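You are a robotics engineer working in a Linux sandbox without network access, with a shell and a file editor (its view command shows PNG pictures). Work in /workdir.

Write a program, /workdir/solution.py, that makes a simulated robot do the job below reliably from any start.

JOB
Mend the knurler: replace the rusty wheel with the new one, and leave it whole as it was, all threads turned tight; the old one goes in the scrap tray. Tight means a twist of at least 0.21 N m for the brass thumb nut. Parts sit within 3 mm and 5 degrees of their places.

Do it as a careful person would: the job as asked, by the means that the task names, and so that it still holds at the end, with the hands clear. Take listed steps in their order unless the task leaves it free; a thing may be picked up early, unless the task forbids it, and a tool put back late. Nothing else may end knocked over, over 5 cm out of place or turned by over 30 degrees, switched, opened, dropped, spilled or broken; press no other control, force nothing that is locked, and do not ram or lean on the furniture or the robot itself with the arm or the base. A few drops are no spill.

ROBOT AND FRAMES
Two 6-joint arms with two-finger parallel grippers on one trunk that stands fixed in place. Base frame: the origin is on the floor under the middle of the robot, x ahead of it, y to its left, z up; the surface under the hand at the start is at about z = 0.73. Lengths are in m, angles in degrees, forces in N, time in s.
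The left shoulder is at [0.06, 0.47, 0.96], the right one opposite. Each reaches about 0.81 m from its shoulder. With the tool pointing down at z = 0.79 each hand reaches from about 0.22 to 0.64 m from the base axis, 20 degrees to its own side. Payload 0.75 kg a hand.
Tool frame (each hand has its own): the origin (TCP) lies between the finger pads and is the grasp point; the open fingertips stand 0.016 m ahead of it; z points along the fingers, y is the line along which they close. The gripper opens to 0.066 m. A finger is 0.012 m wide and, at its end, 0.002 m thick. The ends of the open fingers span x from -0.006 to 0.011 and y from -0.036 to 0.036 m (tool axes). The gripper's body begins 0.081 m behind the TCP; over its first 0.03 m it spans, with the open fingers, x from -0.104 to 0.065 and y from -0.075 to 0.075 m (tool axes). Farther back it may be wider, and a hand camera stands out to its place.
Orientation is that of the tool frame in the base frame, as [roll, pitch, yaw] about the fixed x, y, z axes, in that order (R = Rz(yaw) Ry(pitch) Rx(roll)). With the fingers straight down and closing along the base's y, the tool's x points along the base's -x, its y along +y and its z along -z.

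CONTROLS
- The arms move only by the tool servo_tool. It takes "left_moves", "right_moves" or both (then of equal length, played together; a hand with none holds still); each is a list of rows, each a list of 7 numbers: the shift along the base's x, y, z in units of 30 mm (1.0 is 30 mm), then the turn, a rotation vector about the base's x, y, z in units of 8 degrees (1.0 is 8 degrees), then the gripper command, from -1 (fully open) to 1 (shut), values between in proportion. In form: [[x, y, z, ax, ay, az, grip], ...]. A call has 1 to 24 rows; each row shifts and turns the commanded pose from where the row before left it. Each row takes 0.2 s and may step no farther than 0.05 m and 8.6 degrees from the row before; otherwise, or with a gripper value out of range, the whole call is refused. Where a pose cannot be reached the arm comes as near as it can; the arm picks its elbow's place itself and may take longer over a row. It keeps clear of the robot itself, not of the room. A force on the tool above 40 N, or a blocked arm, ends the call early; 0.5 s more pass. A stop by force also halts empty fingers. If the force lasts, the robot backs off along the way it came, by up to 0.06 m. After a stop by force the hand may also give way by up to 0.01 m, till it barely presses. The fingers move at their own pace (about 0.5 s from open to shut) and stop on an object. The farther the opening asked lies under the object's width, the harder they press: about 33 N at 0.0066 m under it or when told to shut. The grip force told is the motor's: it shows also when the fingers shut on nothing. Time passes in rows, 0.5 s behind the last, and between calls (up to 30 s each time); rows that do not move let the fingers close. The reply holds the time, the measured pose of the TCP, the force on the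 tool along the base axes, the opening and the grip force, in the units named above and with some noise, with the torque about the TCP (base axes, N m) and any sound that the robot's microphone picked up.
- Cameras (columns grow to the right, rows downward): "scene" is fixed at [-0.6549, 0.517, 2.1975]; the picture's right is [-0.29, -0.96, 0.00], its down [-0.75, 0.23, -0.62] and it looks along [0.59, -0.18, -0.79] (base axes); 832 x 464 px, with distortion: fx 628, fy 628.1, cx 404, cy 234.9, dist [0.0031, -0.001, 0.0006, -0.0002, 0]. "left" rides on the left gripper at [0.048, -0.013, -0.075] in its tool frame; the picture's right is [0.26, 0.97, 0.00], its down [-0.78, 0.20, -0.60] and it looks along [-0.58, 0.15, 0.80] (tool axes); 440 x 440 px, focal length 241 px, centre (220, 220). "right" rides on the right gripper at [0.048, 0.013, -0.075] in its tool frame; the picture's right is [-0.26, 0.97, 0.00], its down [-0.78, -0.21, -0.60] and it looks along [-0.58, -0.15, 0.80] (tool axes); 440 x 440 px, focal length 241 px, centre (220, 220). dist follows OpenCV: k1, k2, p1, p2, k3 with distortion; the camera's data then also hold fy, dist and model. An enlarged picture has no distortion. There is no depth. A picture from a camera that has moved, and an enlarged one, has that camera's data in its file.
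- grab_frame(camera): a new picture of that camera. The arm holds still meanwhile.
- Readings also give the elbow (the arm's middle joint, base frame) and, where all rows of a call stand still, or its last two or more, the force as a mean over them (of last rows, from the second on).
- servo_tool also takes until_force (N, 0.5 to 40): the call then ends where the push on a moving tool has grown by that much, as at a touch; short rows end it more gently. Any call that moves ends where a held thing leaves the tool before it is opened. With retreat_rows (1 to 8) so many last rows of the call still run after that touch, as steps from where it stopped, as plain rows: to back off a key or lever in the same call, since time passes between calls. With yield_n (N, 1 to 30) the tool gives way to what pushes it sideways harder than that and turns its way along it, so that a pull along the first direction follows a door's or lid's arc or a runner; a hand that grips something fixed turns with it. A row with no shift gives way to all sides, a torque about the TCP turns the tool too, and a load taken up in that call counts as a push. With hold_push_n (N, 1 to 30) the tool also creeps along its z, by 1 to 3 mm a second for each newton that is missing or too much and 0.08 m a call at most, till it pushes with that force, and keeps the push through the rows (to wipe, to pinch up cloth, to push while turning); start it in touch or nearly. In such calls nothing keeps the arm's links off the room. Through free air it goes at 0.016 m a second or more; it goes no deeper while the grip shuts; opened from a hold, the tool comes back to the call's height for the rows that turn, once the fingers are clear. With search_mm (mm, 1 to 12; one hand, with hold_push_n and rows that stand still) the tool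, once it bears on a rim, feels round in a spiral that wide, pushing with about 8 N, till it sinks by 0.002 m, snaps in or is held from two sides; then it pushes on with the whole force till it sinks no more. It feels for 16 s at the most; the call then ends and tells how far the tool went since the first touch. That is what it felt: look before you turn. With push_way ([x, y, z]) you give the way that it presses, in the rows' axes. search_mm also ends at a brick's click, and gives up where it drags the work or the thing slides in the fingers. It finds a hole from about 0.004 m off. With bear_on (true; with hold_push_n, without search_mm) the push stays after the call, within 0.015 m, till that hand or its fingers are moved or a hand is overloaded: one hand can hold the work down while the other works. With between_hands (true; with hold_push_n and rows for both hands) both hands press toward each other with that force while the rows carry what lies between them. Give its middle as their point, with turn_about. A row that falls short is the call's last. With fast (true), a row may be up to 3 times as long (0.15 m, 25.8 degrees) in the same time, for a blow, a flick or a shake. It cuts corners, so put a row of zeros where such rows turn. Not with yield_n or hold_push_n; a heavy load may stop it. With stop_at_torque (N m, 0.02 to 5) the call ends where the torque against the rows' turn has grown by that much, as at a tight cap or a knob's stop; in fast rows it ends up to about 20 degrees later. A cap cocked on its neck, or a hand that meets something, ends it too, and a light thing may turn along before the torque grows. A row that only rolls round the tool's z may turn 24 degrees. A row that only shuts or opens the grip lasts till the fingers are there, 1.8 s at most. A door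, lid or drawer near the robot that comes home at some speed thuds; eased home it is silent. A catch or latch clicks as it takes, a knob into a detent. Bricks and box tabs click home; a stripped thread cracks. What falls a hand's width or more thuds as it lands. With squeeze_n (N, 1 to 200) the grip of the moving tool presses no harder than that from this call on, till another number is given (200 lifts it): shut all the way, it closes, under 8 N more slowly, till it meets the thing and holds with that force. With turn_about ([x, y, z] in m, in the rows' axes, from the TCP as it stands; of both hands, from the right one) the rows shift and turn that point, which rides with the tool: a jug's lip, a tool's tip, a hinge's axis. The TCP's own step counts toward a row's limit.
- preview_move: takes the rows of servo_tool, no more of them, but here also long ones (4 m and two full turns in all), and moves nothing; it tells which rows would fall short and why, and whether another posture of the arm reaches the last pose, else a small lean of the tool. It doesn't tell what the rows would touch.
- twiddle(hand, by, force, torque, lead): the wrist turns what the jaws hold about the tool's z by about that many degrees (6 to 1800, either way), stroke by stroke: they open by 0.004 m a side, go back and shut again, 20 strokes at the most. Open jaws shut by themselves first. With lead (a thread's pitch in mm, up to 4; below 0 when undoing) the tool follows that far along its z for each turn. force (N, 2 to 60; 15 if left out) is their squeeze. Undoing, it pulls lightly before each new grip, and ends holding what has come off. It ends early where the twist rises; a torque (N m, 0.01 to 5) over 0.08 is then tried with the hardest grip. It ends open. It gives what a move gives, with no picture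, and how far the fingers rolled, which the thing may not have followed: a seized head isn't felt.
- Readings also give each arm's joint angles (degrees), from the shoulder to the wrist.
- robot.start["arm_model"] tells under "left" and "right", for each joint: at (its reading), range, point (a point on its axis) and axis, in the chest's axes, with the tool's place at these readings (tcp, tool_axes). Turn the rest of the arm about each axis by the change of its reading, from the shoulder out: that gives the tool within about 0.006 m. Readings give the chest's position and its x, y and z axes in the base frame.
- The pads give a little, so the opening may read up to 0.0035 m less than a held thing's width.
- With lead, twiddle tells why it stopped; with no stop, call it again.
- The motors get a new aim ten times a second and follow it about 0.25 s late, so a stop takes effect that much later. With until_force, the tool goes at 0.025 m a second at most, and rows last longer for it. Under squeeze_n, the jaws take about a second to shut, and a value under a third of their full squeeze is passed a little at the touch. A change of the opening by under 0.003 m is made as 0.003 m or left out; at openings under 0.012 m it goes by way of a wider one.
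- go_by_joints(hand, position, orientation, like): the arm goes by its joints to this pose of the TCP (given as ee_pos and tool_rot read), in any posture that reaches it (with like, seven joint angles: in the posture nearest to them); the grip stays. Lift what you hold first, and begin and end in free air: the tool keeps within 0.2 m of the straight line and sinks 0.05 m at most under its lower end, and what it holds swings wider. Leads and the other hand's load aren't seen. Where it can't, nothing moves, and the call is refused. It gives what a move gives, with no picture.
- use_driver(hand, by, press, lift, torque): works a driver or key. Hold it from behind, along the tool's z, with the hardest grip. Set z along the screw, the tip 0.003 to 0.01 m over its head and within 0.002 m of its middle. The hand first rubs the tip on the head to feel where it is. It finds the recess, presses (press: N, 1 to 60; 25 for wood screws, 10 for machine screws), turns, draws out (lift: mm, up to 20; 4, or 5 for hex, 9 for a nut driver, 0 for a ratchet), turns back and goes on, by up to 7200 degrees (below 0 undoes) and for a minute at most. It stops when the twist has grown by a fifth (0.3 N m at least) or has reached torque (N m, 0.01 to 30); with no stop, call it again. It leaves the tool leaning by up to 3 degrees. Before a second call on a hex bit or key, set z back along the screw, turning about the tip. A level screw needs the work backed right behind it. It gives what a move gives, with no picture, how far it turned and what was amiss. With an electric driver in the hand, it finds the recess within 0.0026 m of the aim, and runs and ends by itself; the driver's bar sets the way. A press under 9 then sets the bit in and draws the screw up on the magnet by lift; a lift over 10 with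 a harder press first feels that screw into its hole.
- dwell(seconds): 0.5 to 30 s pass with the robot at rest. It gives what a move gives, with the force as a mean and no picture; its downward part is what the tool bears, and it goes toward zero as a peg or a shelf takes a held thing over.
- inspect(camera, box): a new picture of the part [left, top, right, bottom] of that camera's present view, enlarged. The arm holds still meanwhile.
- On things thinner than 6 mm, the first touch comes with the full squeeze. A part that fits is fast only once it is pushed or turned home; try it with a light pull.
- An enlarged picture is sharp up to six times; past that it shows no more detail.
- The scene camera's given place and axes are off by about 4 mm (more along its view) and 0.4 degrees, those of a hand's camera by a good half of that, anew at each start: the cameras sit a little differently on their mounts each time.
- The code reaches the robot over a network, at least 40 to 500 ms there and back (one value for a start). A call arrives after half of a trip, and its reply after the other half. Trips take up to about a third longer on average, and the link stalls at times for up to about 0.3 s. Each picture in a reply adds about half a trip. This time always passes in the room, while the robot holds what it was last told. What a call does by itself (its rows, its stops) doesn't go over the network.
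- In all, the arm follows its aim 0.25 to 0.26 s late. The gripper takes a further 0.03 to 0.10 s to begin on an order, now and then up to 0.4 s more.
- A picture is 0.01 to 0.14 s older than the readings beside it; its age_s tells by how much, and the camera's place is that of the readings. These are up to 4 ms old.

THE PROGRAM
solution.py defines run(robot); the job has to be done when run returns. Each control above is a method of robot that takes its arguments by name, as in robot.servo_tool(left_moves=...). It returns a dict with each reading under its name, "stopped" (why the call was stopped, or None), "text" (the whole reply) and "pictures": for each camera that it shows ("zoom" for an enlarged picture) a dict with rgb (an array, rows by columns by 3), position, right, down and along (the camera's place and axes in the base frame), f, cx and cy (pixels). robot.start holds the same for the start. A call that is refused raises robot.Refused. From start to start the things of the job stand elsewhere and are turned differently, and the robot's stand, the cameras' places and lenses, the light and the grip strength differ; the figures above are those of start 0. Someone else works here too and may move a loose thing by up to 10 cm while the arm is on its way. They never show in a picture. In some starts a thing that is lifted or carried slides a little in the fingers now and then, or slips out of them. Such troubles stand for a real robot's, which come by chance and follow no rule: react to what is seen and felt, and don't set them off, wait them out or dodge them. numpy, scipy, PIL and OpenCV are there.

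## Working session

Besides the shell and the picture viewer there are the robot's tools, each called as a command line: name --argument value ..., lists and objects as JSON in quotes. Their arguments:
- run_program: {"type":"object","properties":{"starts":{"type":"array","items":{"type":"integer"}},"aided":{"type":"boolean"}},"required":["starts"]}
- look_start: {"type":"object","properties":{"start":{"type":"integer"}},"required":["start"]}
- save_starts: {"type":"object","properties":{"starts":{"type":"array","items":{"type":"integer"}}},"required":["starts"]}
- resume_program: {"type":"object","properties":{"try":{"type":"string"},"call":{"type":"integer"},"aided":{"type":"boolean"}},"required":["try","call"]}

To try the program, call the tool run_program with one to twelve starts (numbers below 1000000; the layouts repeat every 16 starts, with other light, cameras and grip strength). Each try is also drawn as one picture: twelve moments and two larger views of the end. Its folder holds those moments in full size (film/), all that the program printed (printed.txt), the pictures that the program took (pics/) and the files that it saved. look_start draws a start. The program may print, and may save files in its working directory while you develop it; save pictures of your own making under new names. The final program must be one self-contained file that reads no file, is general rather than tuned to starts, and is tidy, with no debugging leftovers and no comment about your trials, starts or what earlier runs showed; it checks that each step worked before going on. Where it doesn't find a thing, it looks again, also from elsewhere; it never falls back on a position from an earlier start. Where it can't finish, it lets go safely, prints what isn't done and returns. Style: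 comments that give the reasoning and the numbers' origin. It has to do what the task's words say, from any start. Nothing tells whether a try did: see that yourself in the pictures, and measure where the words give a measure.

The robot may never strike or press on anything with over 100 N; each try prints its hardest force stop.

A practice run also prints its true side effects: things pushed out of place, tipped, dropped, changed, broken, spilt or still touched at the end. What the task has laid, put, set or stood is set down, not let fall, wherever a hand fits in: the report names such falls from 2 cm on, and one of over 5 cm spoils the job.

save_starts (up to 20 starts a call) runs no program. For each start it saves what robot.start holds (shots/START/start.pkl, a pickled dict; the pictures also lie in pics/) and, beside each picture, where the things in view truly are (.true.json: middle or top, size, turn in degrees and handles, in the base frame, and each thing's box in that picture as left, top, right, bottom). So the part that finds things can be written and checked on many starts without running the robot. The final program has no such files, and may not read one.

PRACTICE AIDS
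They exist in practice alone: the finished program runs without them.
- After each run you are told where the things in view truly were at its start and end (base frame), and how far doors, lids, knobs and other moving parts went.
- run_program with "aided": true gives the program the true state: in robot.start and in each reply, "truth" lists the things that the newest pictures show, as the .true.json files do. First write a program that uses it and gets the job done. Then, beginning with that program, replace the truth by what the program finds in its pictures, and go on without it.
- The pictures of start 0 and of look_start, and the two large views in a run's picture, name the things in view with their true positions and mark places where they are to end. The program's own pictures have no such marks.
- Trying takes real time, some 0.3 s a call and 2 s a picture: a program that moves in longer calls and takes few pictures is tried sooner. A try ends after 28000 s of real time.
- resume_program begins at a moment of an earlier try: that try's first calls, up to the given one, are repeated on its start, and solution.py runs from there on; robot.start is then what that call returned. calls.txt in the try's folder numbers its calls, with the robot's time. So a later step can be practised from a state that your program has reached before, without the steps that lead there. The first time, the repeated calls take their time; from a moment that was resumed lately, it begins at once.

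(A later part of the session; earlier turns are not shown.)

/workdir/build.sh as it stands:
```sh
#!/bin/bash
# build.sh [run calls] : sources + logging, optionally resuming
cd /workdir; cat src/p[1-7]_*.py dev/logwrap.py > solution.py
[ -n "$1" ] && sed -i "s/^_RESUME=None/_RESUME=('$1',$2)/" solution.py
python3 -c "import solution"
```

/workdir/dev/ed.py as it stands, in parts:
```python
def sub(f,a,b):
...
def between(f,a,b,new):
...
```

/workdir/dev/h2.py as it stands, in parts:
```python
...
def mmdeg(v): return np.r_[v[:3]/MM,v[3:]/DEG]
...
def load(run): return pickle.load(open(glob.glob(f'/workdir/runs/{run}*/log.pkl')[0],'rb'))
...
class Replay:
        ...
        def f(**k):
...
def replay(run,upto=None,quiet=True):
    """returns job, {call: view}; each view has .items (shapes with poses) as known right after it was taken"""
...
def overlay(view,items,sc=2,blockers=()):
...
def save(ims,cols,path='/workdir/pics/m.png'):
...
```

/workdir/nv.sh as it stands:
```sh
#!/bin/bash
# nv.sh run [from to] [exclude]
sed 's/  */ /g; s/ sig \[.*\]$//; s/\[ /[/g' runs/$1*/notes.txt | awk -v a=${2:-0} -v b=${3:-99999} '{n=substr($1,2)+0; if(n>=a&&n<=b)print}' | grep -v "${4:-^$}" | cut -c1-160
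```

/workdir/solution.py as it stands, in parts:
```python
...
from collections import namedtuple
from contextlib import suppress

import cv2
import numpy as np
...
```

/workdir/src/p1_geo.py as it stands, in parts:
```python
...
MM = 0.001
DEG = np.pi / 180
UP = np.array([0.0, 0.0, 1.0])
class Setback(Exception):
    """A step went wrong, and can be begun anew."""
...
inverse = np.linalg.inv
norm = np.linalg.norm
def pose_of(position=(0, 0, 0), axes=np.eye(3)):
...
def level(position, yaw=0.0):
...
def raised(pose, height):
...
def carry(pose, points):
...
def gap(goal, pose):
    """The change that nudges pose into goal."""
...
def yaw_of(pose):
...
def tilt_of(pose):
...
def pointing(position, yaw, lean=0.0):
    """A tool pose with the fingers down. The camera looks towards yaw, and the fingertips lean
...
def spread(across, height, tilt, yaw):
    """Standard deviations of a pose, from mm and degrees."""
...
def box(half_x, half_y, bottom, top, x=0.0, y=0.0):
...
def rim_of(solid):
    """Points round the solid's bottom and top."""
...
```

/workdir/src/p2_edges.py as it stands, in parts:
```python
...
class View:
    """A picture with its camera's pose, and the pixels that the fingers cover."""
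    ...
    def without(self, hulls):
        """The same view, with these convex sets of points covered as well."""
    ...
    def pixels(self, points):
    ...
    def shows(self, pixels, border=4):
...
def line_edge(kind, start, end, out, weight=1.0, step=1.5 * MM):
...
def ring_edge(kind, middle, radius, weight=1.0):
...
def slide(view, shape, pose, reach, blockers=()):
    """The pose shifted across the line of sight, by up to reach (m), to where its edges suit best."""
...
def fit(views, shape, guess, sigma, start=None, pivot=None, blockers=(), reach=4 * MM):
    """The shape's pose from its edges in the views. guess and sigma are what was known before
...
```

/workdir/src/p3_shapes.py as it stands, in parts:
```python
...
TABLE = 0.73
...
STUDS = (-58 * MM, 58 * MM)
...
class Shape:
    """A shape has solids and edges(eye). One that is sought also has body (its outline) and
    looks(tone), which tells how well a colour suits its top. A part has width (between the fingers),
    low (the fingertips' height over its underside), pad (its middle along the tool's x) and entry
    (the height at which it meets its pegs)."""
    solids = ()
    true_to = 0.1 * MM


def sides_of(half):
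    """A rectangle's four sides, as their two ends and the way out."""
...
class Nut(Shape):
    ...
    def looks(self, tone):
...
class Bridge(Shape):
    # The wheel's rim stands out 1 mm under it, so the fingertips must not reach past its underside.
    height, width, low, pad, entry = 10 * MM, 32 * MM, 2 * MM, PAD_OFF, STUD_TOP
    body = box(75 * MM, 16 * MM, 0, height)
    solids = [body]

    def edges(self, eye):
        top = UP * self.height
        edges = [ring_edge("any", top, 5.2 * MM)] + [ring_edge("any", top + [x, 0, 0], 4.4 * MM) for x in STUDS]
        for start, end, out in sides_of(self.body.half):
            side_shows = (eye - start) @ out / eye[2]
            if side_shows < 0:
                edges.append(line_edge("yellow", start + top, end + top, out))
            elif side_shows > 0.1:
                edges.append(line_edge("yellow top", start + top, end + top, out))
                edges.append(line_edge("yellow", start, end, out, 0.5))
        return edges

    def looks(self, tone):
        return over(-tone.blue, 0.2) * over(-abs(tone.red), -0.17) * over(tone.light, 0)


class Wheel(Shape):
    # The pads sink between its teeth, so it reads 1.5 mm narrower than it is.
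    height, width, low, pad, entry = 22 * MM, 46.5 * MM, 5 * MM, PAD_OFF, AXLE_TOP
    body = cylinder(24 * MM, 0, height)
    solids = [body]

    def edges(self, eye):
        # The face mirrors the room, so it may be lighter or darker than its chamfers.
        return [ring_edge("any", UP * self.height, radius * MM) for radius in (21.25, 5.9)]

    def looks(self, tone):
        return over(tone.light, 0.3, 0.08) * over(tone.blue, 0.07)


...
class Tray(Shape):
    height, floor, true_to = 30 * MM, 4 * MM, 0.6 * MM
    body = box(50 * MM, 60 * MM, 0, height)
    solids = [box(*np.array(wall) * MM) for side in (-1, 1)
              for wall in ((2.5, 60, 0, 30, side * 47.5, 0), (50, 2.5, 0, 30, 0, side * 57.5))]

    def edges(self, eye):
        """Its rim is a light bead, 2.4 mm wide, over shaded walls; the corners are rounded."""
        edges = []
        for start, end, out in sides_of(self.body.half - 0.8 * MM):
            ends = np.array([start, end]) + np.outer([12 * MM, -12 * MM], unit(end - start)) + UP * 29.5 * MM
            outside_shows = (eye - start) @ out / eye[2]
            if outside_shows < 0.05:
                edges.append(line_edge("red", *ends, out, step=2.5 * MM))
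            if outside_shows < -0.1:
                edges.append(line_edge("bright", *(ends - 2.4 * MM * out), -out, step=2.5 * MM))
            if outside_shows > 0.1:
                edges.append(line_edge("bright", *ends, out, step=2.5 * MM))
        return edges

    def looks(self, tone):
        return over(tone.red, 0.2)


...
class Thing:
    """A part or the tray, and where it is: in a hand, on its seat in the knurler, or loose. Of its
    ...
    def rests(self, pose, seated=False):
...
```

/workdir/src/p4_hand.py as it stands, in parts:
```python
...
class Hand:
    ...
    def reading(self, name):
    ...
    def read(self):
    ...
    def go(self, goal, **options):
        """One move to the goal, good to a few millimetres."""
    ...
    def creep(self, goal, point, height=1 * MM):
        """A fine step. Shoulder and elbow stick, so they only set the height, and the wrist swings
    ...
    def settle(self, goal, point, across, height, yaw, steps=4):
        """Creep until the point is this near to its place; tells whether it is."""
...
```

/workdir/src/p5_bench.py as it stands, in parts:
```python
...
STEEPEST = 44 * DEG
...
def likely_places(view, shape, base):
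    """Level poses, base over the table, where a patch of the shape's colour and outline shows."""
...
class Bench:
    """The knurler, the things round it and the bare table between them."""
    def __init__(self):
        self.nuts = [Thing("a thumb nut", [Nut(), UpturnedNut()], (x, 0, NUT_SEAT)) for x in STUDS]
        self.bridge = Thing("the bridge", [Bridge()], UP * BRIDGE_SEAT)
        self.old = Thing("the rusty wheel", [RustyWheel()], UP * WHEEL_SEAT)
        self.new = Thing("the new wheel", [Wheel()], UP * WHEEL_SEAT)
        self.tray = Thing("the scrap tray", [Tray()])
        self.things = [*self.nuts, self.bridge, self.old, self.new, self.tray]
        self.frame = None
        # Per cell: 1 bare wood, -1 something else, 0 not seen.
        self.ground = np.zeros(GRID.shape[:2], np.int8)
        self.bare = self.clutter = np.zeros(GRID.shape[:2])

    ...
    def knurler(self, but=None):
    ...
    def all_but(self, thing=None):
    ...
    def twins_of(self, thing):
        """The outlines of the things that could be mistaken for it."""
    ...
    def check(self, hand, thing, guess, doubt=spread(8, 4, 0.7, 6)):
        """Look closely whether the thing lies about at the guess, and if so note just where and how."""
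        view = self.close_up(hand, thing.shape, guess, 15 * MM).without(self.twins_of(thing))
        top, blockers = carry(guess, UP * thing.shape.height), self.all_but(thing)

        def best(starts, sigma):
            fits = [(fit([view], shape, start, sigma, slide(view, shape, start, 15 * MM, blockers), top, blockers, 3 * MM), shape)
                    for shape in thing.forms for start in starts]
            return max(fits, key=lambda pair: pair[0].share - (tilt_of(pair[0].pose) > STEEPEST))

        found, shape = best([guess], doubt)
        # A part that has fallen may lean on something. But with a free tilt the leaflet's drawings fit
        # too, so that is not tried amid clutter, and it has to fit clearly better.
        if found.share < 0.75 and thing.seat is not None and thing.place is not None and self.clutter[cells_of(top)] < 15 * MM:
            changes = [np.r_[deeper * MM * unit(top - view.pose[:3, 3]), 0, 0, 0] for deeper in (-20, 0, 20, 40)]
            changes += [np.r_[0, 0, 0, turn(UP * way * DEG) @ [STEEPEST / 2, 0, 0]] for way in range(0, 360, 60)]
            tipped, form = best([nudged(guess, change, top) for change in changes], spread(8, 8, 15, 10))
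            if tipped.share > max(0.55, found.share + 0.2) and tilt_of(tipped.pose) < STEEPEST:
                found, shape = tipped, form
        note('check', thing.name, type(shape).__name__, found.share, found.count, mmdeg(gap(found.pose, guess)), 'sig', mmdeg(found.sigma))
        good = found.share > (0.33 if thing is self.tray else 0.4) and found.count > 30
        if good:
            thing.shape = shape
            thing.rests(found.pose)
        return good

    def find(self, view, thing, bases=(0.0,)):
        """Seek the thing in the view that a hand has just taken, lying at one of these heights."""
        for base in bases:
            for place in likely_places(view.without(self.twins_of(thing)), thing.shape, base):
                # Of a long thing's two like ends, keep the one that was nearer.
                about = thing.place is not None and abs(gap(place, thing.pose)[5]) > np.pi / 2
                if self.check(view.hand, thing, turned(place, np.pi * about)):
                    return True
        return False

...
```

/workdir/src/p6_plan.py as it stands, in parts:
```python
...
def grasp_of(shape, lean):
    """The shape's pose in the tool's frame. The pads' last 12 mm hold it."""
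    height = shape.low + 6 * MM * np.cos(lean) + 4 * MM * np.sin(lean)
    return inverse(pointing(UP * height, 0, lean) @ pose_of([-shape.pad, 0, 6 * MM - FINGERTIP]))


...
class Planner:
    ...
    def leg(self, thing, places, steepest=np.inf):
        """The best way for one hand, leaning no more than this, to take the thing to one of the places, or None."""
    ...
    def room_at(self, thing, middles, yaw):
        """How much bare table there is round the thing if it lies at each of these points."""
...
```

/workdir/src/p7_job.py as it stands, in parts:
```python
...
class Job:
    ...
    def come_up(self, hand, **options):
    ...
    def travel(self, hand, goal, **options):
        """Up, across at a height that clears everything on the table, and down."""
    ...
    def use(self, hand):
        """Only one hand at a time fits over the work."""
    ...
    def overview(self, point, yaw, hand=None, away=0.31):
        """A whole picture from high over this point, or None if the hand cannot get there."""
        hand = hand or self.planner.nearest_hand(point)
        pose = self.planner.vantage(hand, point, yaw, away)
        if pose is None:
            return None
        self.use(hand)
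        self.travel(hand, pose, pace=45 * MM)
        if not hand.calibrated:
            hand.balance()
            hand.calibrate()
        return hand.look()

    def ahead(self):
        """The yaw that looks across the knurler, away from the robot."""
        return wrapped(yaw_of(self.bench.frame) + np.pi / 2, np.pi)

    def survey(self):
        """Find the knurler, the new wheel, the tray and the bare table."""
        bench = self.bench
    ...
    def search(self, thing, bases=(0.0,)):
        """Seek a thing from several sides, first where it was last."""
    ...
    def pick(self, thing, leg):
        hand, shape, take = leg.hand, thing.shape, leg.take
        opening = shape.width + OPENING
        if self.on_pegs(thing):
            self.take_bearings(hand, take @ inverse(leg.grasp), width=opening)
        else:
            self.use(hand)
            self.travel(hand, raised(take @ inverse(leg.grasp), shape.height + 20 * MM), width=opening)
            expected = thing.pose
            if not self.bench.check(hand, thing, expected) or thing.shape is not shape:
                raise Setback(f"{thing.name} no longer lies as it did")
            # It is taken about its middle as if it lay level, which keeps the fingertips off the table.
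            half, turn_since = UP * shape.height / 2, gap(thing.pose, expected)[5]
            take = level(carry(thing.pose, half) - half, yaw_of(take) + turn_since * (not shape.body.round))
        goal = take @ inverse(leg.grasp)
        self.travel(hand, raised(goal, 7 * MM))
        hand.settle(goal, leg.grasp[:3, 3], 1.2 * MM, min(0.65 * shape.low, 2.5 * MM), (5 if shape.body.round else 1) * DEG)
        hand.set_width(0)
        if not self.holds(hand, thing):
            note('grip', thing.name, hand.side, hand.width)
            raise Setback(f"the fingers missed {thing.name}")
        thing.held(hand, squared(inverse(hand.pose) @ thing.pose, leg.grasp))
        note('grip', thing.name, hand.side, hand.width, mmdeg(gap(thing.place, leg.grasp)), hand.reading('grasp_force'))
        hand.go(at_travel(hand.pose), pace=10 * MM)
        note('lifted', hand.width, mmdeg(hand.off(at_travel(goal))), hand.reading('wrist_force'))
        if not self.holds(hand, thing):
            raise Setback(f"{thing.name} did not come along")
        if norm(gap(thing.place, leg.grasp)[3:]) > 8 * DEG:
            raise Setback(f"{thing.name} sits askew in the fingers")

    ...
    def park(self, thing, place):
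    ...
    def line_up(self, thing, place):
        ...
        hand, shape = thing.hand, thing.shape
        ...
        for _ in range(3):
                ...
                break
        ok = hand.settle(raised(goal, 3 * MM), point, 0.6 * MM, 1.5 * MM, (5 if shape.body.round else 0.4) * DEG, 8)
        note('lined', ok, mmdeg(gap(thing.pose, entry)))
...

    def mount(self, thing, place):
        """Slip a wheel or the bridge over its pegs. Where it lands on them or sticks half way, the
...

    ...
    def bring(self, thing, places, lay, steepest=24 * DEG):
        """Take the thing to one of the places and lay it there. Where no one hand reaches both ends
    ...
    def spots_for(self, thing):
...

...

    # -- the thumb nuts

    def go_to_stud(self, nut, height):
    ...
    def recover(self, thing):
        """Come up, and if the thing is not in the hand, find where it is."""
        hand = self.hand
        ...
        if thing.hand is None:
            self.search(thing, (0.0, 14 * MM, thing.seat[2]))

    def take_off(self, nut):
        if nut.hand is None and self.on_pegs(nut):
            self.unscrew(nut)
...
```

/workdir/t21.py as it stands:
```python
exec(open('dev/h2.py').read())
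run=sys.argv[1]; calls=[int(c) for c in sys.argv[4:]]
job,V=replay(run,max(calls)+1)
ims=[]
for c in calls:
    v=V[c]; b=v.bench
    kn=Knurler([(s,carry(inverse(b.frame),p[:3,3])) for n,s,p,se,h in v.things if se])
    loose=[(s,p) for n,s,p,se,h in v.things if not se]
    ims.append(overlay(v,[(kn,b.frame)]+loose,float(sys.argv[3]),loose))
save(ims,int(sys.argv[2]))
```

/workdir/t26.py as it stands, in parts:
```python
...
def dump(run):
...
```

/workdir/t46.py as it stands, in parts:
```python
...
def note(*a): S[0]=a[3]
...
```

```bash
cd /workdir && SRC=old/src_032 python3 t21.py 032_start85 3 1 160 164 194; python3 - <<'E'
exec(open('/workdir/dev/h2.py').read())
log=load('032_start85')[1]
for i in range(160,172): print(i+1,log[i][0],log[i][2].get('clock'),log[i][2].get('left_ee_pos'))
E
```

```text
Trying again: the bridge did not go down its pegs
replay ended: End('end') 195
161 inspect None None
162 servo_tool 286.8 [0.2843, 0.118, 0.8537]
163 servo_tool 288.4 [0.2824, 0.1227, 0.7778]
164 inspect None None
165 servo_tool 290.7 [0.2824, 0.1224, 0.8467]
166 servo_tool 291.6 [0.2703, 0.142, 0.8518]
167 servo_tool 293.1 [0.2656, 0.1429, 0.7548]
168 servo_tool 293.9 [0.2658, 0.1436, 0.7477]
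169 servo_tool 294.9 [0.2667, 0.1424, 0.7478]
170 servo_tool 296.6 [0.2676, 0.1417, 0.7478]
171 servo_tool 299.5 [0.2674, 0.1413, 0.8489]
172 servo_tool 301.2 [0.3961, 0.0889, 0.846]
```

View /workdir/pics/m.png

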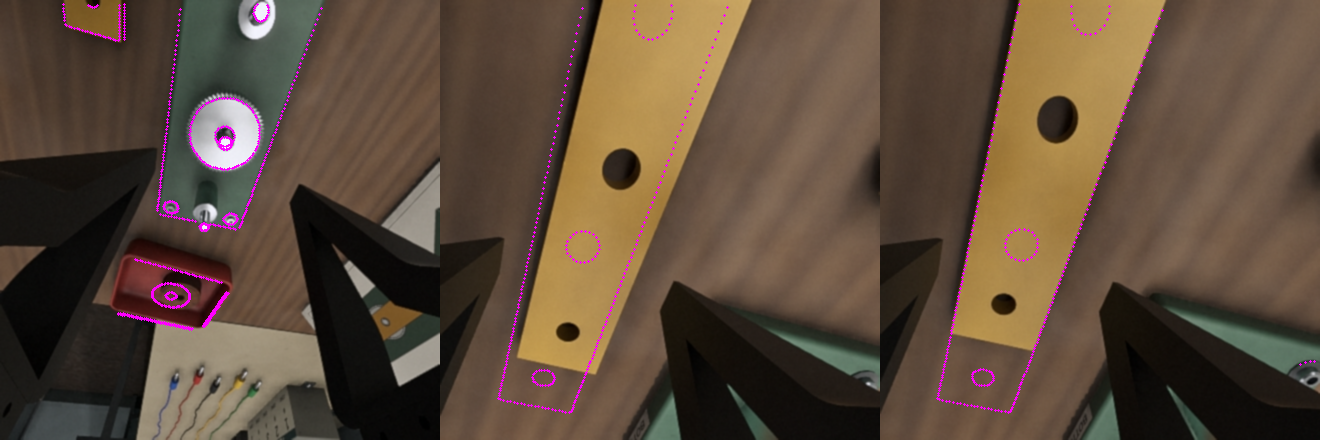

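```bash
cd /workdir && cat > e1.py <<'E'
exec(open('dev/ed.py').read())
sub(3,'''    low (the fingertips' height over its underside), pad (its middle along the tool's x) and entry
    (the height at which it meets its pegs)."""
    solids = ()
    true_to = 0.1 * MM
''','''    low (the fingertips' height over its underside), pad (its middle along the tool's x), aside (how
    far from its middle it is held) and entry (the height at which it meets its pegs)."""
    solids, aside, true_to = (), 0.0, 0.1 * MM
''')
sub(3,'''    body = box(75 * MM, 16 * MM, 0, height)
    solids = [body]

    def edges(self, eye):
        top = UP * self.height
        edges = [ring_edge("any", top, 5.2 * MM)] + [ring_edge("any", top + [x, 0, 0], 4.4 * MM) for x in STUDS]
''','''    body = box(75 * MM, 16 * MM, 0, height)
    solids = [body]
    holes = [(0.0, 5.2 * MM)] + [(x, 4.4 * MM) for x in STUDS]

    def edges(self, eye):
        top = UP * self.height
        edges = [ring_edge("any", top + [x, 0, 0], radius) for x, radius in self.holes]
''')
sub(3,'''class Wheel(Shape):
''','''class BridgeOnEdge(Bridge):
    """A bridge that has landed on its long side. Should it stand against the knurler, the fingers
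    still find room above the base and between the wheel and a post."""
    height, width, low, aside, holes = 32 * MM, 10 * MM, 19 * MM, 33 * MM, ()
    body = box(75 * MM, 5 * MM, 0, height)
    solids = [body]


class Wheel(Shape):
''')
sub(5,'Thing("the bridge", [Bridge()], UP','Thing("the bridge", [Bridge(), BridgeOnEdge()], UP')
sub(6,'inverse(pointing(UP * height, 0, lean) @','inverse(pointing([shape.aside, 0, height], 0, lean) @')
between(7,'''            self.use(hand)
            self.travel(hand, raised(take @ inverse(leg.grasp), shape.height + 20 * MM), width=opening)''','''        goal = take @ inverse(leg.grasp)''','''            self.use(hand)
            # Someone may be moving it just now, so it has to be seen twice in the same place.
            for _ in range(4):
                self.travel(hand, raised(take @ inverse(leg.grasp), shape.height + 20 * MM), width=opening)
                expected = thing.pose
                if not self.bench.check(hand, thing, expected) or thing.shape is not shape:
                    raise Setback(f"{thing.name} no longer lies as it did")
                # It is taken about its middle as if it lay level, which keeps the fingertips off the table.
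                half, moved = UP * shape.height / 2, gap(thing.pose, expected)
                take = level(carry(thing.pose, half) - half, yaw_of(take) + moved[5] * (not shape.body.round))
                if norm(moved[:2]) < 12 * MM:
                    break
''')
between(7,'''        ok = hand.settle(raised(goal, 3 * MM), point''','''    def mount(self''','''        # The last step may stray by more than the 1.5 mm that the holes' chamfers take up.
        for _ in range(4):
            ok = hand.settle(raised(goal, 3 * MM), point, 0.6 * MM, 1.5 * MM, (5 if shape.body.round else 0.4) * DEG, 8)
            note('lined', ok, mmdeg(gap(thing.pose, entry)))
            if norm(gap(thing.pose, entry)[:2]) > 3 * MM:
                raise Setback(f"{thing.name} could not be lined up")
            hand.creep(raised(goal, -4 * MM), point)
            miss = gap(thing.pose, entry)
            note('peck', mmdeg(miss), hand.reading('wrist_force'))
            if norm(miss[:2]) < 1.5 * MM or miss[2] < -2 * MM:
                break

''')
sub(7,'''    # -- the thumb nuts
''','''    def lay_flat(self, bridge):
        """A bridge on its edge has most likely rolled a quarter turn off the knurler. It is stood on a
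        free spot and pushed back over with shut fingers; it topples once its top has gone 10 mm."""
        back = np.sign(carry(inverse(bridge.pose), self.bench.frame[:3, 3])[1])

        def topple(bridge, place):
            hand, grasp = bridge.hand, bridge.place
            self.park(bridge, place)
            before, behind, flat = (bridge.pose @ pose_of([0, back * y * MM, 0]) for y in (-26, 12, 21))
            self.travel(hand, before @ inverse(grasp), width=0)
            hand.go(behind @ inverse(grasp), pace=5 * MM)
            bridge.shape = bridge.forms[0]
            bridge.rests(flat)
            self.come_up(hand)

        spots = self.spots_for(bridge)
        roomy = [spot for spot in spots if self.planner.room_at(bridge, spot[None, :3, 3], yaw_of(spot)) > 32 * MM]
        self.bring(bridge, roomy or spots, topple, np.inf)

    # -- the thumb nuts
''')
sub(7,'''            self.search(thing, (0.0, 14 * MM, thing.seat[2]))
''','''            self.search(thing, (0.0, 14 * MM, thing.seat[2]))
        if isinstance(thing.shape, BridgeOnEdge):
            self.lay_flat(thing)
''')
sub(7,'''"""Come up, and if the thing is not in the hand, find where it is."""''','''"""Come up, and if the thing is not in the hand, find where and how it lies."""''')
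E
python3 e1.py && ./build.sh && python3 t46.py - d 2>&1 | grep bridge; python3 t46.py 029 2>&1 | grep bridge
```

```text
drop0 tilt16 bridge None True - 0.36 0.41 Bridge 0.92 t15 [-1 -1  1]
drop3 tilt90 bridge None True - 0.04 0.47 BridgeOnEdge 0.53 t1 [-3 -1  1]
29:45 184 bridge True True - 0.64 0.00 Bridge 0.65 t0 [1 0 0]
29:45 208 bridge True True C 0.87 0.00 Bridge 0.89 t1 [0 0 0]
29:48 142 bridge True True - 0.82 0.00 Bridge 0.83 t1 [-2 -1  1]
29:48 165 bridge True True C 0.83 0.00 Bridge 0.83 t0 [-1  0  1]
29:72 160 bridge True True - 0.93 0.00 Bridge 0.93 t1 [-1  1 -1]
29:72 187 bridge True True C 0.85 0.00 Bridge 0.87 t0 [0 0 0]
29:73 166 bridge True True - 0.65 0.00 Bridge 0.65 t0 [-1  0  1]
29:73 194 bridge True True C 0.88 0.00 Bridge 0.88 t0 [1 0 0]
29:75 157 bridge True True - 0.67 0.00 Bridge 0.67 t0 [1 0 1]
29:75 177 bridge True True C 0.86 0.00 Bridge 0.86 t0 [0 0 0]
```

```bash
cd /workdir && ./build.sh 032_start86 97 && ls runs | tail -3
```

```text
032_start92
032_start94
032_start96
```

resume_program --try "032_start86" --call 97

```text
start 86: the program ran to its end; ended at 263 s after 49 calls; force stops 0; side effects: none; picture: runs/033_start86/film.png
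truly, at the start (base frame, m): new wheel middle [0.376, 0.114, 0.741], turned -60.0 degrees; yellow bridge middle [0.377, -0.015, 0.786], turned -90.0 degrees; brass thumb nut middle [0.377, 0.043, 0.799], turned -90.0 degrees; brass thumb nut middle [0.377, -0.073, 0.799], turned -90.0 degrees; rusty wheel middle [0.377, -0.015, 0.769], turned -90.0 degrees; scrap tray top [0.388, -0.178, 0.734], turned 106.0 degrees; scrap tray middle [0.388, -0.178, 0.745], turned -74.0 degrees; black lids middle [0.387, 0.29, 0.738], turned -90.0 degrees; stirrers middle [0.262, 0.29, 0.738], turned -6.0 degrees; leaflet middle [0.668, -0.019, 0.863], turned -87.0 degrees; red plug middle [0.445, -0.458, 0.737], turned 180.0 degrees; sample box right side middle [0.358, 0.38, 0.731], turned to 0.0 degrees (shut 90.0, open 0.0); sample box right front ear middle [0.256, 0.38, 0.731], turned to -0.0 degrees (shut 90.0, open 0.0); blue plug middle [0.405, -0.494, 0.737], turned 180.0 degrees; sample box right back ear middle [0.458, 0.38, 0.731], turned to 0.0 degrees (shut 90.0, open 0.0); black plug middle [0.485, -0.494, 0.737], turned 180.0 degrees
truly, at the end (base frame, m): new wheel middle [0.376, 0.114, 0.741], turned -60.0 degrees; yellow bridge middle [0.328, -0.017, 0.746], turned -89.0 degrees; brass thumb nut middle [0.289, 0.113, 0.738], turned -140.0 degrees; brass thumb nut middle [0.289, -0.242, 0.738], turned -147.0 degrees; rusty wheel middle [0.377, -0.015, 0.769], turned -90.0 degrees; scrap tray top [0.388, -0.178, 0.734], turned 106.0 degrees; sample box right front ear middle [0.256, 0.38, 0.731], turned to -0.0 degrees (shut 90.0, open 0.0); stirrers middle [0.262, 0.29, 0.738], turned -6.0 degrees; sample box right side middle [0.358, 0.38, 0.731],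 turned to 0.0 degrees (shut 90.0, open 0.0); sample box front wall middle [0.258, 0.5, 0.731], turned to -0.0 degrees (shut 90.0, open 0.0); sample box wall top middle [0.231, 0.5, 0.731], turned to -0.0 degrees (shut 90.0, open 0.0); sample box inner wall middle [0.205, 0.5, 0.731], turned to 0.0 degrees (shut 90.0, open 0.0); sample box middle [0.358, 0.5, 0.731], turned -90.0 degrees; black lids middle [0.387, 0.29, 0.738], turned -90.0 degrees; blue plug middle [0.405, -0.494, 0.737], turned 180.0 degrees; red plug middle [0.445, -0.458, 0.737], turned 180.0 degrees
truly, parts that move: sample box right side turns from 90 (shut) to 0 (open) degrees: 0 at the start, 0 to 0 on the way, 0 at the end; sample box right front ear turns from 90 (shut) to 0 (open) degrees: -0 at the start, -0 to -0 on the way, -0 at the end; sample box right back ear turns from 90 (shut) to 0 (open) degrees: 0 at the start, 0 to 0 on the way, 0 at the end; sample box front wall turns from 90 (shut) to 0 (open) degrees: -0 at the start, -0 to -0 on the way, -0 at the end; sample box wall top turns from 90 (shut) to 0 (open) degrees: -0 at the start, -0 to -0 on the way, -0 at the end; sample box inner wall turns from 90 (shut) to 0 (open) degrees: 0 at the start, 0 to 0 on the way, 0 at the end; sample box right lid wing turns from 90 (shut) to 0 (open) degrees: 0 at the start, 0 to 0 on the way, 0 at the end; sample box back wall turns from 90 (shut) to 0 (open) degrees: -0 at the start, -0 to -0 on the way, -0 at the end
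Trying again: the right hand was stopped: stopped in row 7 (right hand): the held thing left the tool; the commanded pose is now the measured one
Stopped: there is no way to move the bridge. Not done: lift off the bridge, lay the rusty wheel in the tray, put in the new wheel, put back the bridge, screw on the first thumb nut, screw on the second thumb nut.
```

```bash
cd /workdir && ./nv.sh 033_start86 97 150 | grep -v "^ " | cut -c1-130
```

```text
[97] SETBACK the right hand was stopped: stopped in row 7 (right hand): the held thing left the tool; the commanded pose is now th
[101] fix right True True 0.8591 125 err [-5. 1.79 -1.57 -0.63 -2.92 -0.11]
[102] check the bridge Bridge 0.03343 22 [-12.15 -1.06 -5.15 0.04 0. -1.46]
[103] check the bridge Bridge 0.1334 96 [4.4 -5.36 -2.23 0.29 0.43 -3.02]
[104] check the bridge BridgeOnEdge 0.2311 67 [-0.81 9.92 -2.07 0.18 -0.26 2.3 ]
[105] check the bridge Bridge 0.07877 31 [3.07 2.47 0.91 0. -0.02 1.16]
[106] check the bridge BridgeOnEdge 0.1333 76 [-11.63 -2.85 -3.38 0.05 -0.03 -3.36]
[107] check the bridge Bridge 0.09743 132 [4.86 -5.83 -3.93 -0.45 -0.3 1.37]
[108] check the bridge Bridge 0.0863 42 [7.25 -2.48 3.39 -0.13 -0.1 1.02]
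[109] check the bridge Bridge 0.2062 130 [-14.09 -3.87 10.05 0.17 -2.19 -3.42]
[110] check the bridge Bridge 0.1619 87 [6.34 6.62 0.36 -0.13 0.05 1.46]
[111] check the bridge Bridge 0.1128 110 [-0.12 -4.79 -0.29 0.04 -0.34 0.59]
[113] fix right True False 0.7923 76 err [-5. 1.79 -1.57 -0.63 -2.92 -0.11]
[114] check the bridge Bridge 0.03062 24 [-3.42 -2.17 -2.57 0.09 -0.01 -0.06]
[115] check the bridge Bridge 0.08193 77 [14.82 -5.43 -11.78 0.56 1.53 -2.14]
[116] check the bridge BridgeOnEdge 0.08251 28 [-8.52 0.3 0.77 0.07 0.36 0.49]
[117] check the bridge BridgeOnEdge 0.1333 49 [-13.44 4.86 -4.07 -0.04 -0. 1.84]
[118] check the bridge BridgeOnEdge 0.1333 65 [-11.08 -11.46 -2.24 0.12 -0.02 -3.29]
[119] check the bridge Bridge 0.1183 30 [-2.86 1.54 -2.9 0.04 0. -1.14]
[120] check the bridge BridgeOnEdge 0.1333 49 [-14.81 3.04 -4.55 -0.01 0.01 1.91]
[121] check the bridge Bridge 0.1218 117 [-5.06 5.29 2.01 0.16 -0.69 -3.27]
[122] check the bridge Bridge 0.15 117 [2.28 5.25 3.38 0.06 0.01 0.59]
[124] fix right True False 0.7543 141 err [-5. 1.79 -1.57 -0.63 -2.92 -0.11]
[125] check the bridge Bridge 0.02643 10 [-17.86 -10.35 -2.78 -0.02 -0.02 -0.18]
[126] check the bridge Bridge 0.1184 132 [3.66 -4.91 -0.5 -0.14 -0.79 -0.18]
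[127] check the bridge Bridge 0.07553 105 [-0.25 7.74 -0.78 0.01 -0.14 0.61]
[128] check the bridge BridgeOnEdge 0.1429 75 [-9.05 1. -3.26 0.03 -0.02 -3.23]
[129] check the bridge BridgeOnEdge 0.09524 73 [-9.27 -6. -2.77 0.06 -0.03 -3.15]
[130] check the bridge Bridge 0.09996 113 [4.03 1.95 1.75 0.08 -0.64 -0.03]
[131] check the bridge BridgeOnEdge 0.3333 271 [-9.85 10.64 -2.91 -0.02 -1.35 0.56]
[132] check the bridge Bridge 0.05865 49 [-8.38 3.27 6.68 -0.1 -1.51 -0.95]
[133] check the bridge Bridge 0.1126 87 [0.28 -5.01 1.66 0.15 -0.13 -0.17]
[136] fix left True False 0.8676 97 err [-0.31 1.66 -0.99 0.24 0.58 -1.92]
[137] check the bridge Bridge 0.01811 16 [-11.62 11.57 -2.85 0.16 -0.01 -0. ]
[138] check the bridge BridgeOnEdge 0.1056 42 [-8.14 8.87 -1.2 -0.16 -0.1 1.1 ]
[139] check the bridge BridgeOnEdge 0.09571 38 [-8.27 6.94 -0.96 -0.21 -0.16 1.03]
[142] fix right True False 0.8432 94 err [-5. 1.79 -1.57 -0.63 -2.92 -0.11]
[143] check the bridge Bridge 0.01861 20 [-15.15 -12.43 -5.06 -0.15 0. -0.82]
[144] check the bridge BridgeOnEdge 0.5556 165 [14.25 11.11 -18.11 0.35 -10.48 1.81]
[144] GAVE UP there is no way to move the bridge Traceback (most recent call last):
[146] real 135 s cpu 42 clock [262.8]
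```

```bash
cd /workdir && cp -r src old/src_033 && cat > t56.py <<'E'
import os; os.environ['SRC']='/workdir/old/src_033'
exec(open('dev/h2.py').read())
job,V=replay('033_start86',145)
out={}
for c,v in V.items():
    if c>97: out[c]={k:x for k,x in v.__dict__.items() if k in('rgb','focal','centre','size','pose','covered')}
b=job.bench
pickle.dump((out,b.frame,[(t.name,t.pose,t.seated) for t in b.things],b.clutter),open('edge86.pkl','wb'))
E
python3 t56.py; cat > t57.py <<'E'
exec(open('dev/h2.py').read())
out,frame,things,clutter=pickle.load(open('edge86.pkl','rb'))
b=Bench(); b.frame=frame; b.clutter=clutter
for t,(n,p,s) in zip(b.things,things): t.rests(p,s)
V={}
for c,x in out.items():
    w=View.__new__(View); w.__dict__.update(x); V[c]=w
true=frame@inverse(level([.377,-.015,TABLE],-90*DEG))@level([.328,-.017,TABLE],-89*DEG)
br=b.bridge; E=br.forms[1]
if __name__=='__main__' and len(sys.argv)<2:
  for c in (101,113,124,136,142):
    for s in br.forms:
        print(c,type(s).__name__,[np.round(mmdeg(gap(p,true))[[0,1,5]]).tolist() for p in likely_places(V[c],s,0)])
  ims=[]
  for c in (102,103,104,114,115,125,137,143,144):
    v=V[c]; bl=b.all_but(br); f=fit([v],E,true,spread(8,4,.7,6),slide(v,E,true,15*MM,bl),None,bl,3*MM)
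    print(c,'%.2f'%f.share,'%.0f'%f.count,mmdeg(gap(f.pose,true)))
    ims.append(overlay(v,[(E,f.pose)],1,bl))
  save(ims,3)
E
python3 t57.py
```

```text
Trying again: the right hand was stopped: stopped in row 7 (right hand): the held thing left the tool; the commanded pose is now the measured one
replay ended: Trouble('there is no way to move the bridge') 144
101 Bridge [[347.0, -162.0, 5.0], [391.0, 28.0, 149.0], [5.0, -0.0, 173.0]]
101 BridgeOnEdge [[-1.0, -0.0, -1.0], [359.0, 28.0, 149.0], [333.0, -156.0, -1.0]]
113 Bridge [[339.0, -136.0, 5.0], [3.0, -0.0, 173.0], [383.0, 30.0, 149.0]]
113 BridgeOnEdge [[-1.0, 2.0, -1.0], [353.0, 28.0, 149.0], [327.0, -154.0, -1.0]]
124 Bridge [[399.0, 22.0, 149.0], [11.0, -14.0, -1.0], [355.0, -168.0, 5.0]]
124 BridgeOnEdge [[-3.0, -8.0, -1.0], [365.0, 24.0, 149.0], [337.0, -158.0, -1.0]]
136 Bridge [[5.0, -6.0, 173.0]]
136 BridgeOnEdge [[1.0, 2.0, -1.0]]
142 Bridge [[337.0, -130.0, -1.0], [3.0, 12.0, 173.0]]
142 BridgeOnEdge [[-1.0, 4.0, -1.0], [325.0, -138.0, -1.0]]
102 0.27 265 [-2.48  1.42  8.21  0.05 -1.04 -0.31]
103 0.00 0 [ 0. -0.  0.  0.  0.  0.]
104 0.00 0 [ 0. -0.  0.  0.  0.  0.]
114 0.62 184 [-0.74 -0.09  0.03  0.01 -0.75 -0.28]
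115 0.00 0 [ 0. -0.  0.  0.  0.  0.]
125 0.44 251 [-3.19 -0.54  8.22  0.   -1.2  -0.31]
137 0.00 202 [ 1.12  0.03  1.01 -0.04 -0.12 -0.11]
143 0.00 85 [ 1.75 -0.01  0.46 -0.01  0.17 -1.22]
144 0.00 0 [ 0. -0.  0.  0.  0.  0.]
```

View /workdir/pics/m.png

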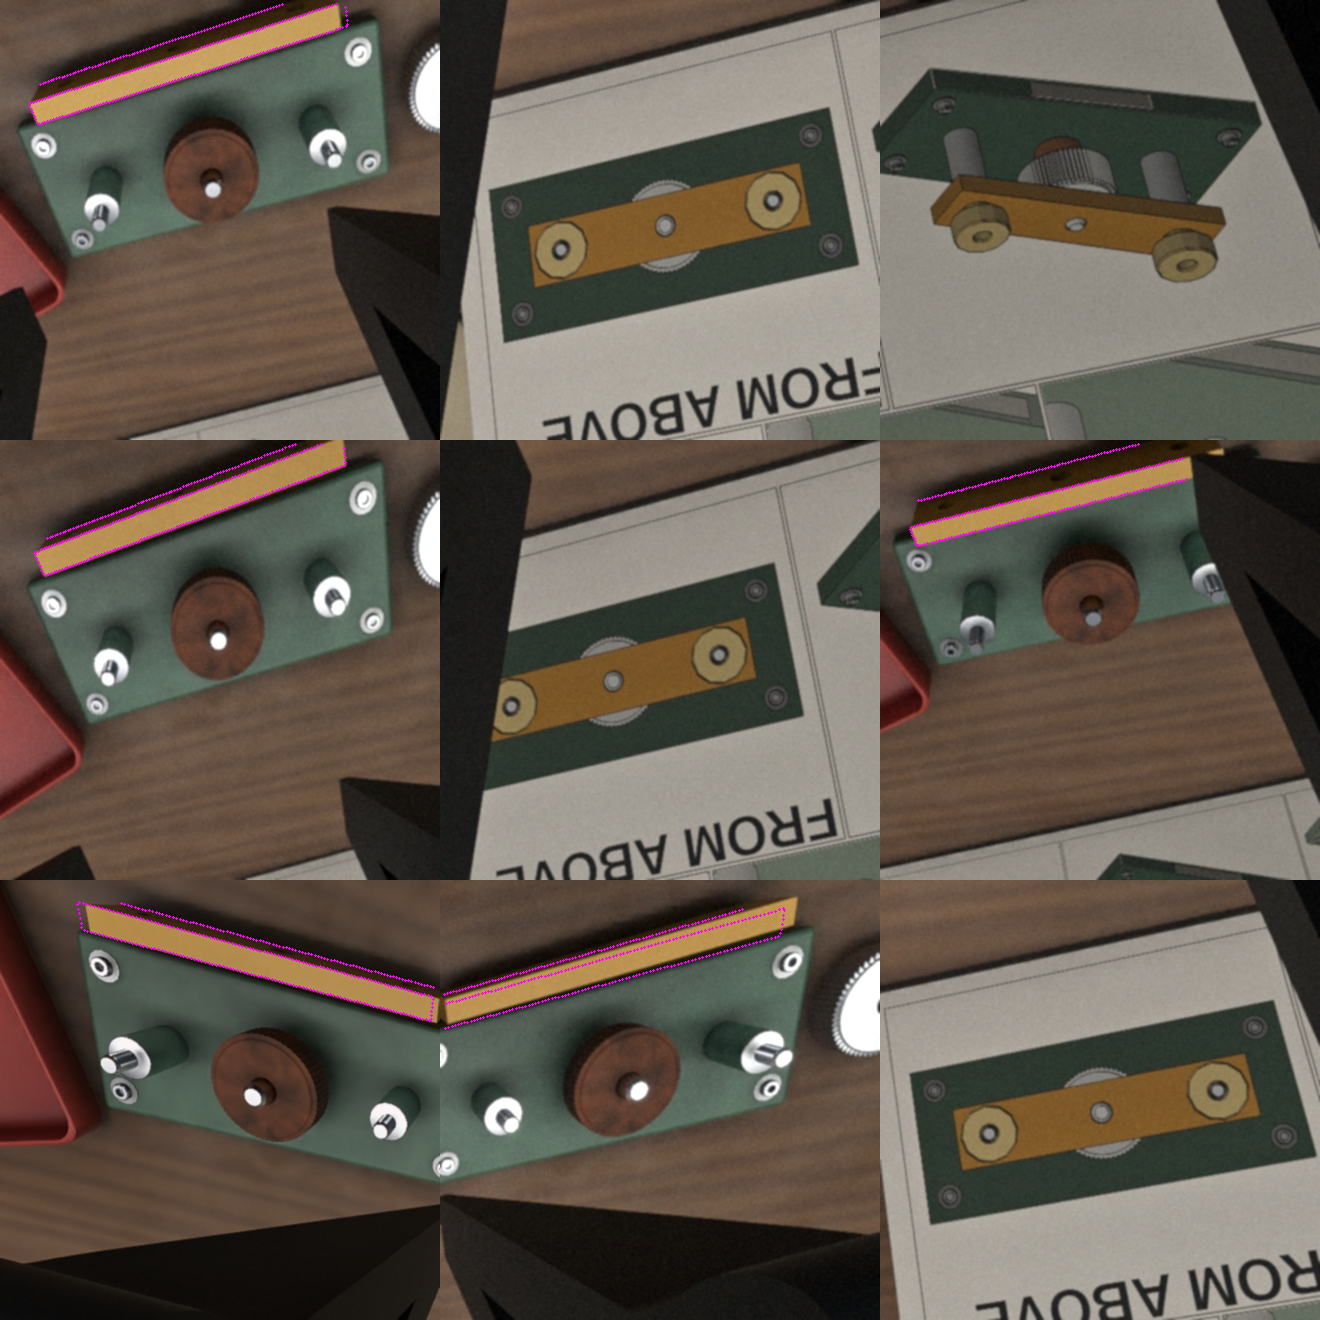

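```bash
cd /workdir && cat > e2.py <<'E'
exec(open('dev/ed.py').read())
sub(3,'''    holes = [(0.0, 5.2 * MM)] + [(x, 4.4 * MM) for x in STUDS]

    def edges(self, eye):
        top = UP * self.height
        edges = [ring_edge("any", top + [x, 0, 0], radius) for x, radius in self.holes]
''','''
    def edges(self, eye):
        top = UP * self.height
        edges = [ring_edge("any", top, 5.2 * MM)] + [ring_edge("any", top + [x, 0, 0], 4.4 * MM) for x in STUDS]
''')
sub(3,'''    height, width, low, aside, holes = 32 * MM, 10 * MM, 19 * MM, 33 * MM, ()
    body = box(75 * MM, 5 * MM, 0, height)
    solids = [body]
''','''    height, width, low, aside = 32 * MM, 10 * MM, 19 * MM, 33 * MM
    body = box(75 * MM, 5 * MM, 0, height)
    solids, sure = [body], 0.65

    def edges(self, eye):
        """Its foot lies in deep shade, so only the top is used, with as many points on an end as on a side."""
        top = UP * self.height
        return [line_edge("yellow top" if (eye - start) @ out > 0 else "yellow", start + top, end + top, out,
                          step=norm(end - start) / 36) for start, end, out in sides_of(self.body.half)]
''')
sub(3,'''    """A shape has solids and edges(eye). One that is sought also has body (its outline) and
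    looks(tone), which tells how well a colour suits its top. A part has width (between the fingers),
    low (the fingertips' height over its underside), pad (its middle along the tool's x), aside (how
    far from its middle it is held) and entry (the height at which it meets its pegs)."""
    solids, aside, true_to = (), 0.0, 0.1 * MM
''','''    """A shape has solids and edges(eye). One that is sought also has body (its outline), looks(tone),
    which tells how well a colour suits its top, and sure (the share of its edges that has to fit).
    A part has width (between the fingers), low (the fingertips' height over its underside), pad (its
    middle along the tool's x), aside (how far from its middle it is held) and entry (the height at
    which it meets its pegs)."""
    solids, true_to, sure, aside = (), 0.1 * MM, 0.4, 0.0
''')
sub(3,"height, floor, true_to = 30 * MM, 4 * MM, 0.6 * MM","height, floor, true_to, sure = 30 * MM, 4 * MM, 0.6 * MM, 0.33")
sub(5,"key=lambda pair: pair[0].share - (tilt_of(pair[0].pose) > STEEPEST))","key=lambda pair: pair[0].share - pair[1].sure - (tilt_of(pair[0].pose) > STEEPEST))")
sub(5,"if tipped.share > max(0.55, found.share + 0.2) and","if tipped.share > max(form.sure + 0.15, found.share + 0.2) and")
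sub(5,"found.share > (0.33 if thing is self.tray else 0.4) and","found.share > shape.sure and")
sub(5,'''        for base in bases:
            for place in likely_places(view.without(self.twins_of(thing)), thing.shape, base):
''','''        outlines = {shape.height: shape for shape in thing.forms}.values()
        for base, shape in product(bases, outlines):
            for place in likely_places(view.without(self.twins_of(thing)), shape, base):
''')
sub(1,"from contextlib import suppress\n","from contextlib import suppress\nfrom itertools import product\n")
E
python3 e2.py; python3 t57.py | tail -9; python3 t46.py - d 2>&1 | grep bridge; cat > t58.py <<'E'
import sys; sys.argv.append('x')
exec(open('t57.py').read())
QUIET[0]=True; S=[0]
def note(*a): S[0]=a[2:4]
p0=br.pose
for ov,cs in ((101,range(102,112)),(113,range(114,123)),(124,range(125,134)),(136,range(137,140)),(142,(143,144))):
    for base in (0,14*MM,51*MM):
      for s in br.forms:
        for p in likely_places(V[ov],s,base):
            c=max(cs,key=lambda c:V[c].shows(V[c].pixels(carry(p,rim_of(s.body)))).sum()-norm(V[c].pixels(p[:3,3])-220)/100)
            b.close_up=lambda *a:V[c]; br.rests(p0); br.shape=br.forms[0]
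            ok=b.check(None,br,p)
            print(ov,c,int(base/MM),type(s).__name__,np.round(gap(p,true)[:2]/MM),ok,S[0][0],'%.2f'%S[0][1],np.round(mmdeg(gap(br.pose,true))) if ok else '',flush=True) if ok or S[0][1]>.4 or norm(gap(p,true)[:2])<.03 and base==0 else 0
E
python3 t58.py
```

```text
102 0.57 107 [-1.23 -0.4   1.51  0.02 -0.3  -0.28]
103 0.00 0 [ 0. -0.  0.  0.  0.  0.]
104 0.00 0 [ 0. -0.  0.  0.  0.  0.]
114 0.47 90 [-1.15 -0.09  0.06 -0.01 -0.04 -0.29]
115 0.00 0 [ 0. -0.  0.  0.  0.  0.]
125 0.59 87 [-2.28 -1.36  5.05  0.03 -0.39 -0.29]
137 0.51 71 [ 1.15  2.59  0.09 -0.02 -0.02 -0.1 ]
143 0.48 107 [-1.04  3.    3.31  0.2  -0.04 -0.73]
144 0.00 0 [ 0. -0.  0.  0.  0.  0.]
drop0 tilt16 bridge None True - 0.36 0.47 Bridge 0.92 t15 [-1 -1  1]
drop3 tilt90 bridge None False - 0.04 0.60
101 108 0 Bridge [ 5. -0.] False Bridge 0.03 
101 105 0 BridgeOnEdge [-1. -0.] False BridgeOnEdge 0.51 
101 103 0 BridgeOnEdge [ 333. -156.] False BridgeOnEdge 0.41 
101 103 14 BridgeOnEdge [ 315. -148.] False BridgeOnEdge 0.41 
113 116 0 Bridge [ 3. -0.] False BridgeOnEdge 0.44 
113 116 0 BridgeOnEdge [-1.  2.] False BridgeOnEdge 0.44 
113 119 51 BridgeOnEdge [-9. -4.] False BridgeOnEdge 0.43 
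124 127 0 Bridge [ 11. -14.] False BridgeOnEdge 0.51 
124 131 0 BridgeOnEdge [-3. -8.] False BridgeOnEdge 0.54 
124 131 14 Bridge [  5. -10.] False BridgeOnEdge 0.54 
124 131 14 BridgeOnEdge [-9. -4.] False BridgeOnEdge 0.54 
136 138 0 Bridge [ 5. -6.] False Bridge 0.08 
136 138 0 BridgeOnEdge [1. 2.] True BridgeOnEdge 0.87 [-3. 21. 42. 14. -3.  1.]
136 138 14 BridgeOnEdge [-1.  8.] True BridgeOnEdge 0.88 [-3. 21. 42. 14. -3.  1.]
136 138 51 BridgeOnEdge [-7. 12.] True BridgeOnEdge 0.82 [-6. 10. 50.  0.  0. -0.]
142 143 0 Bridge [ 3. 12.] False Bridge 0.08 
142 143 0 BridgeOnEdge [-1.  4.] False BridgeOnEdge 0.48 
142 143 51 Bridge [ 3. -6.] False BridgeOnEdge 0.51 
142 143 51 BridgeOnEdge [ -9. -20.] False BridgeOnEdge 0.58 
142 144 51 BridgeOnEdge [ 269. -118.] False BridgeOnEdge 0.45 
```

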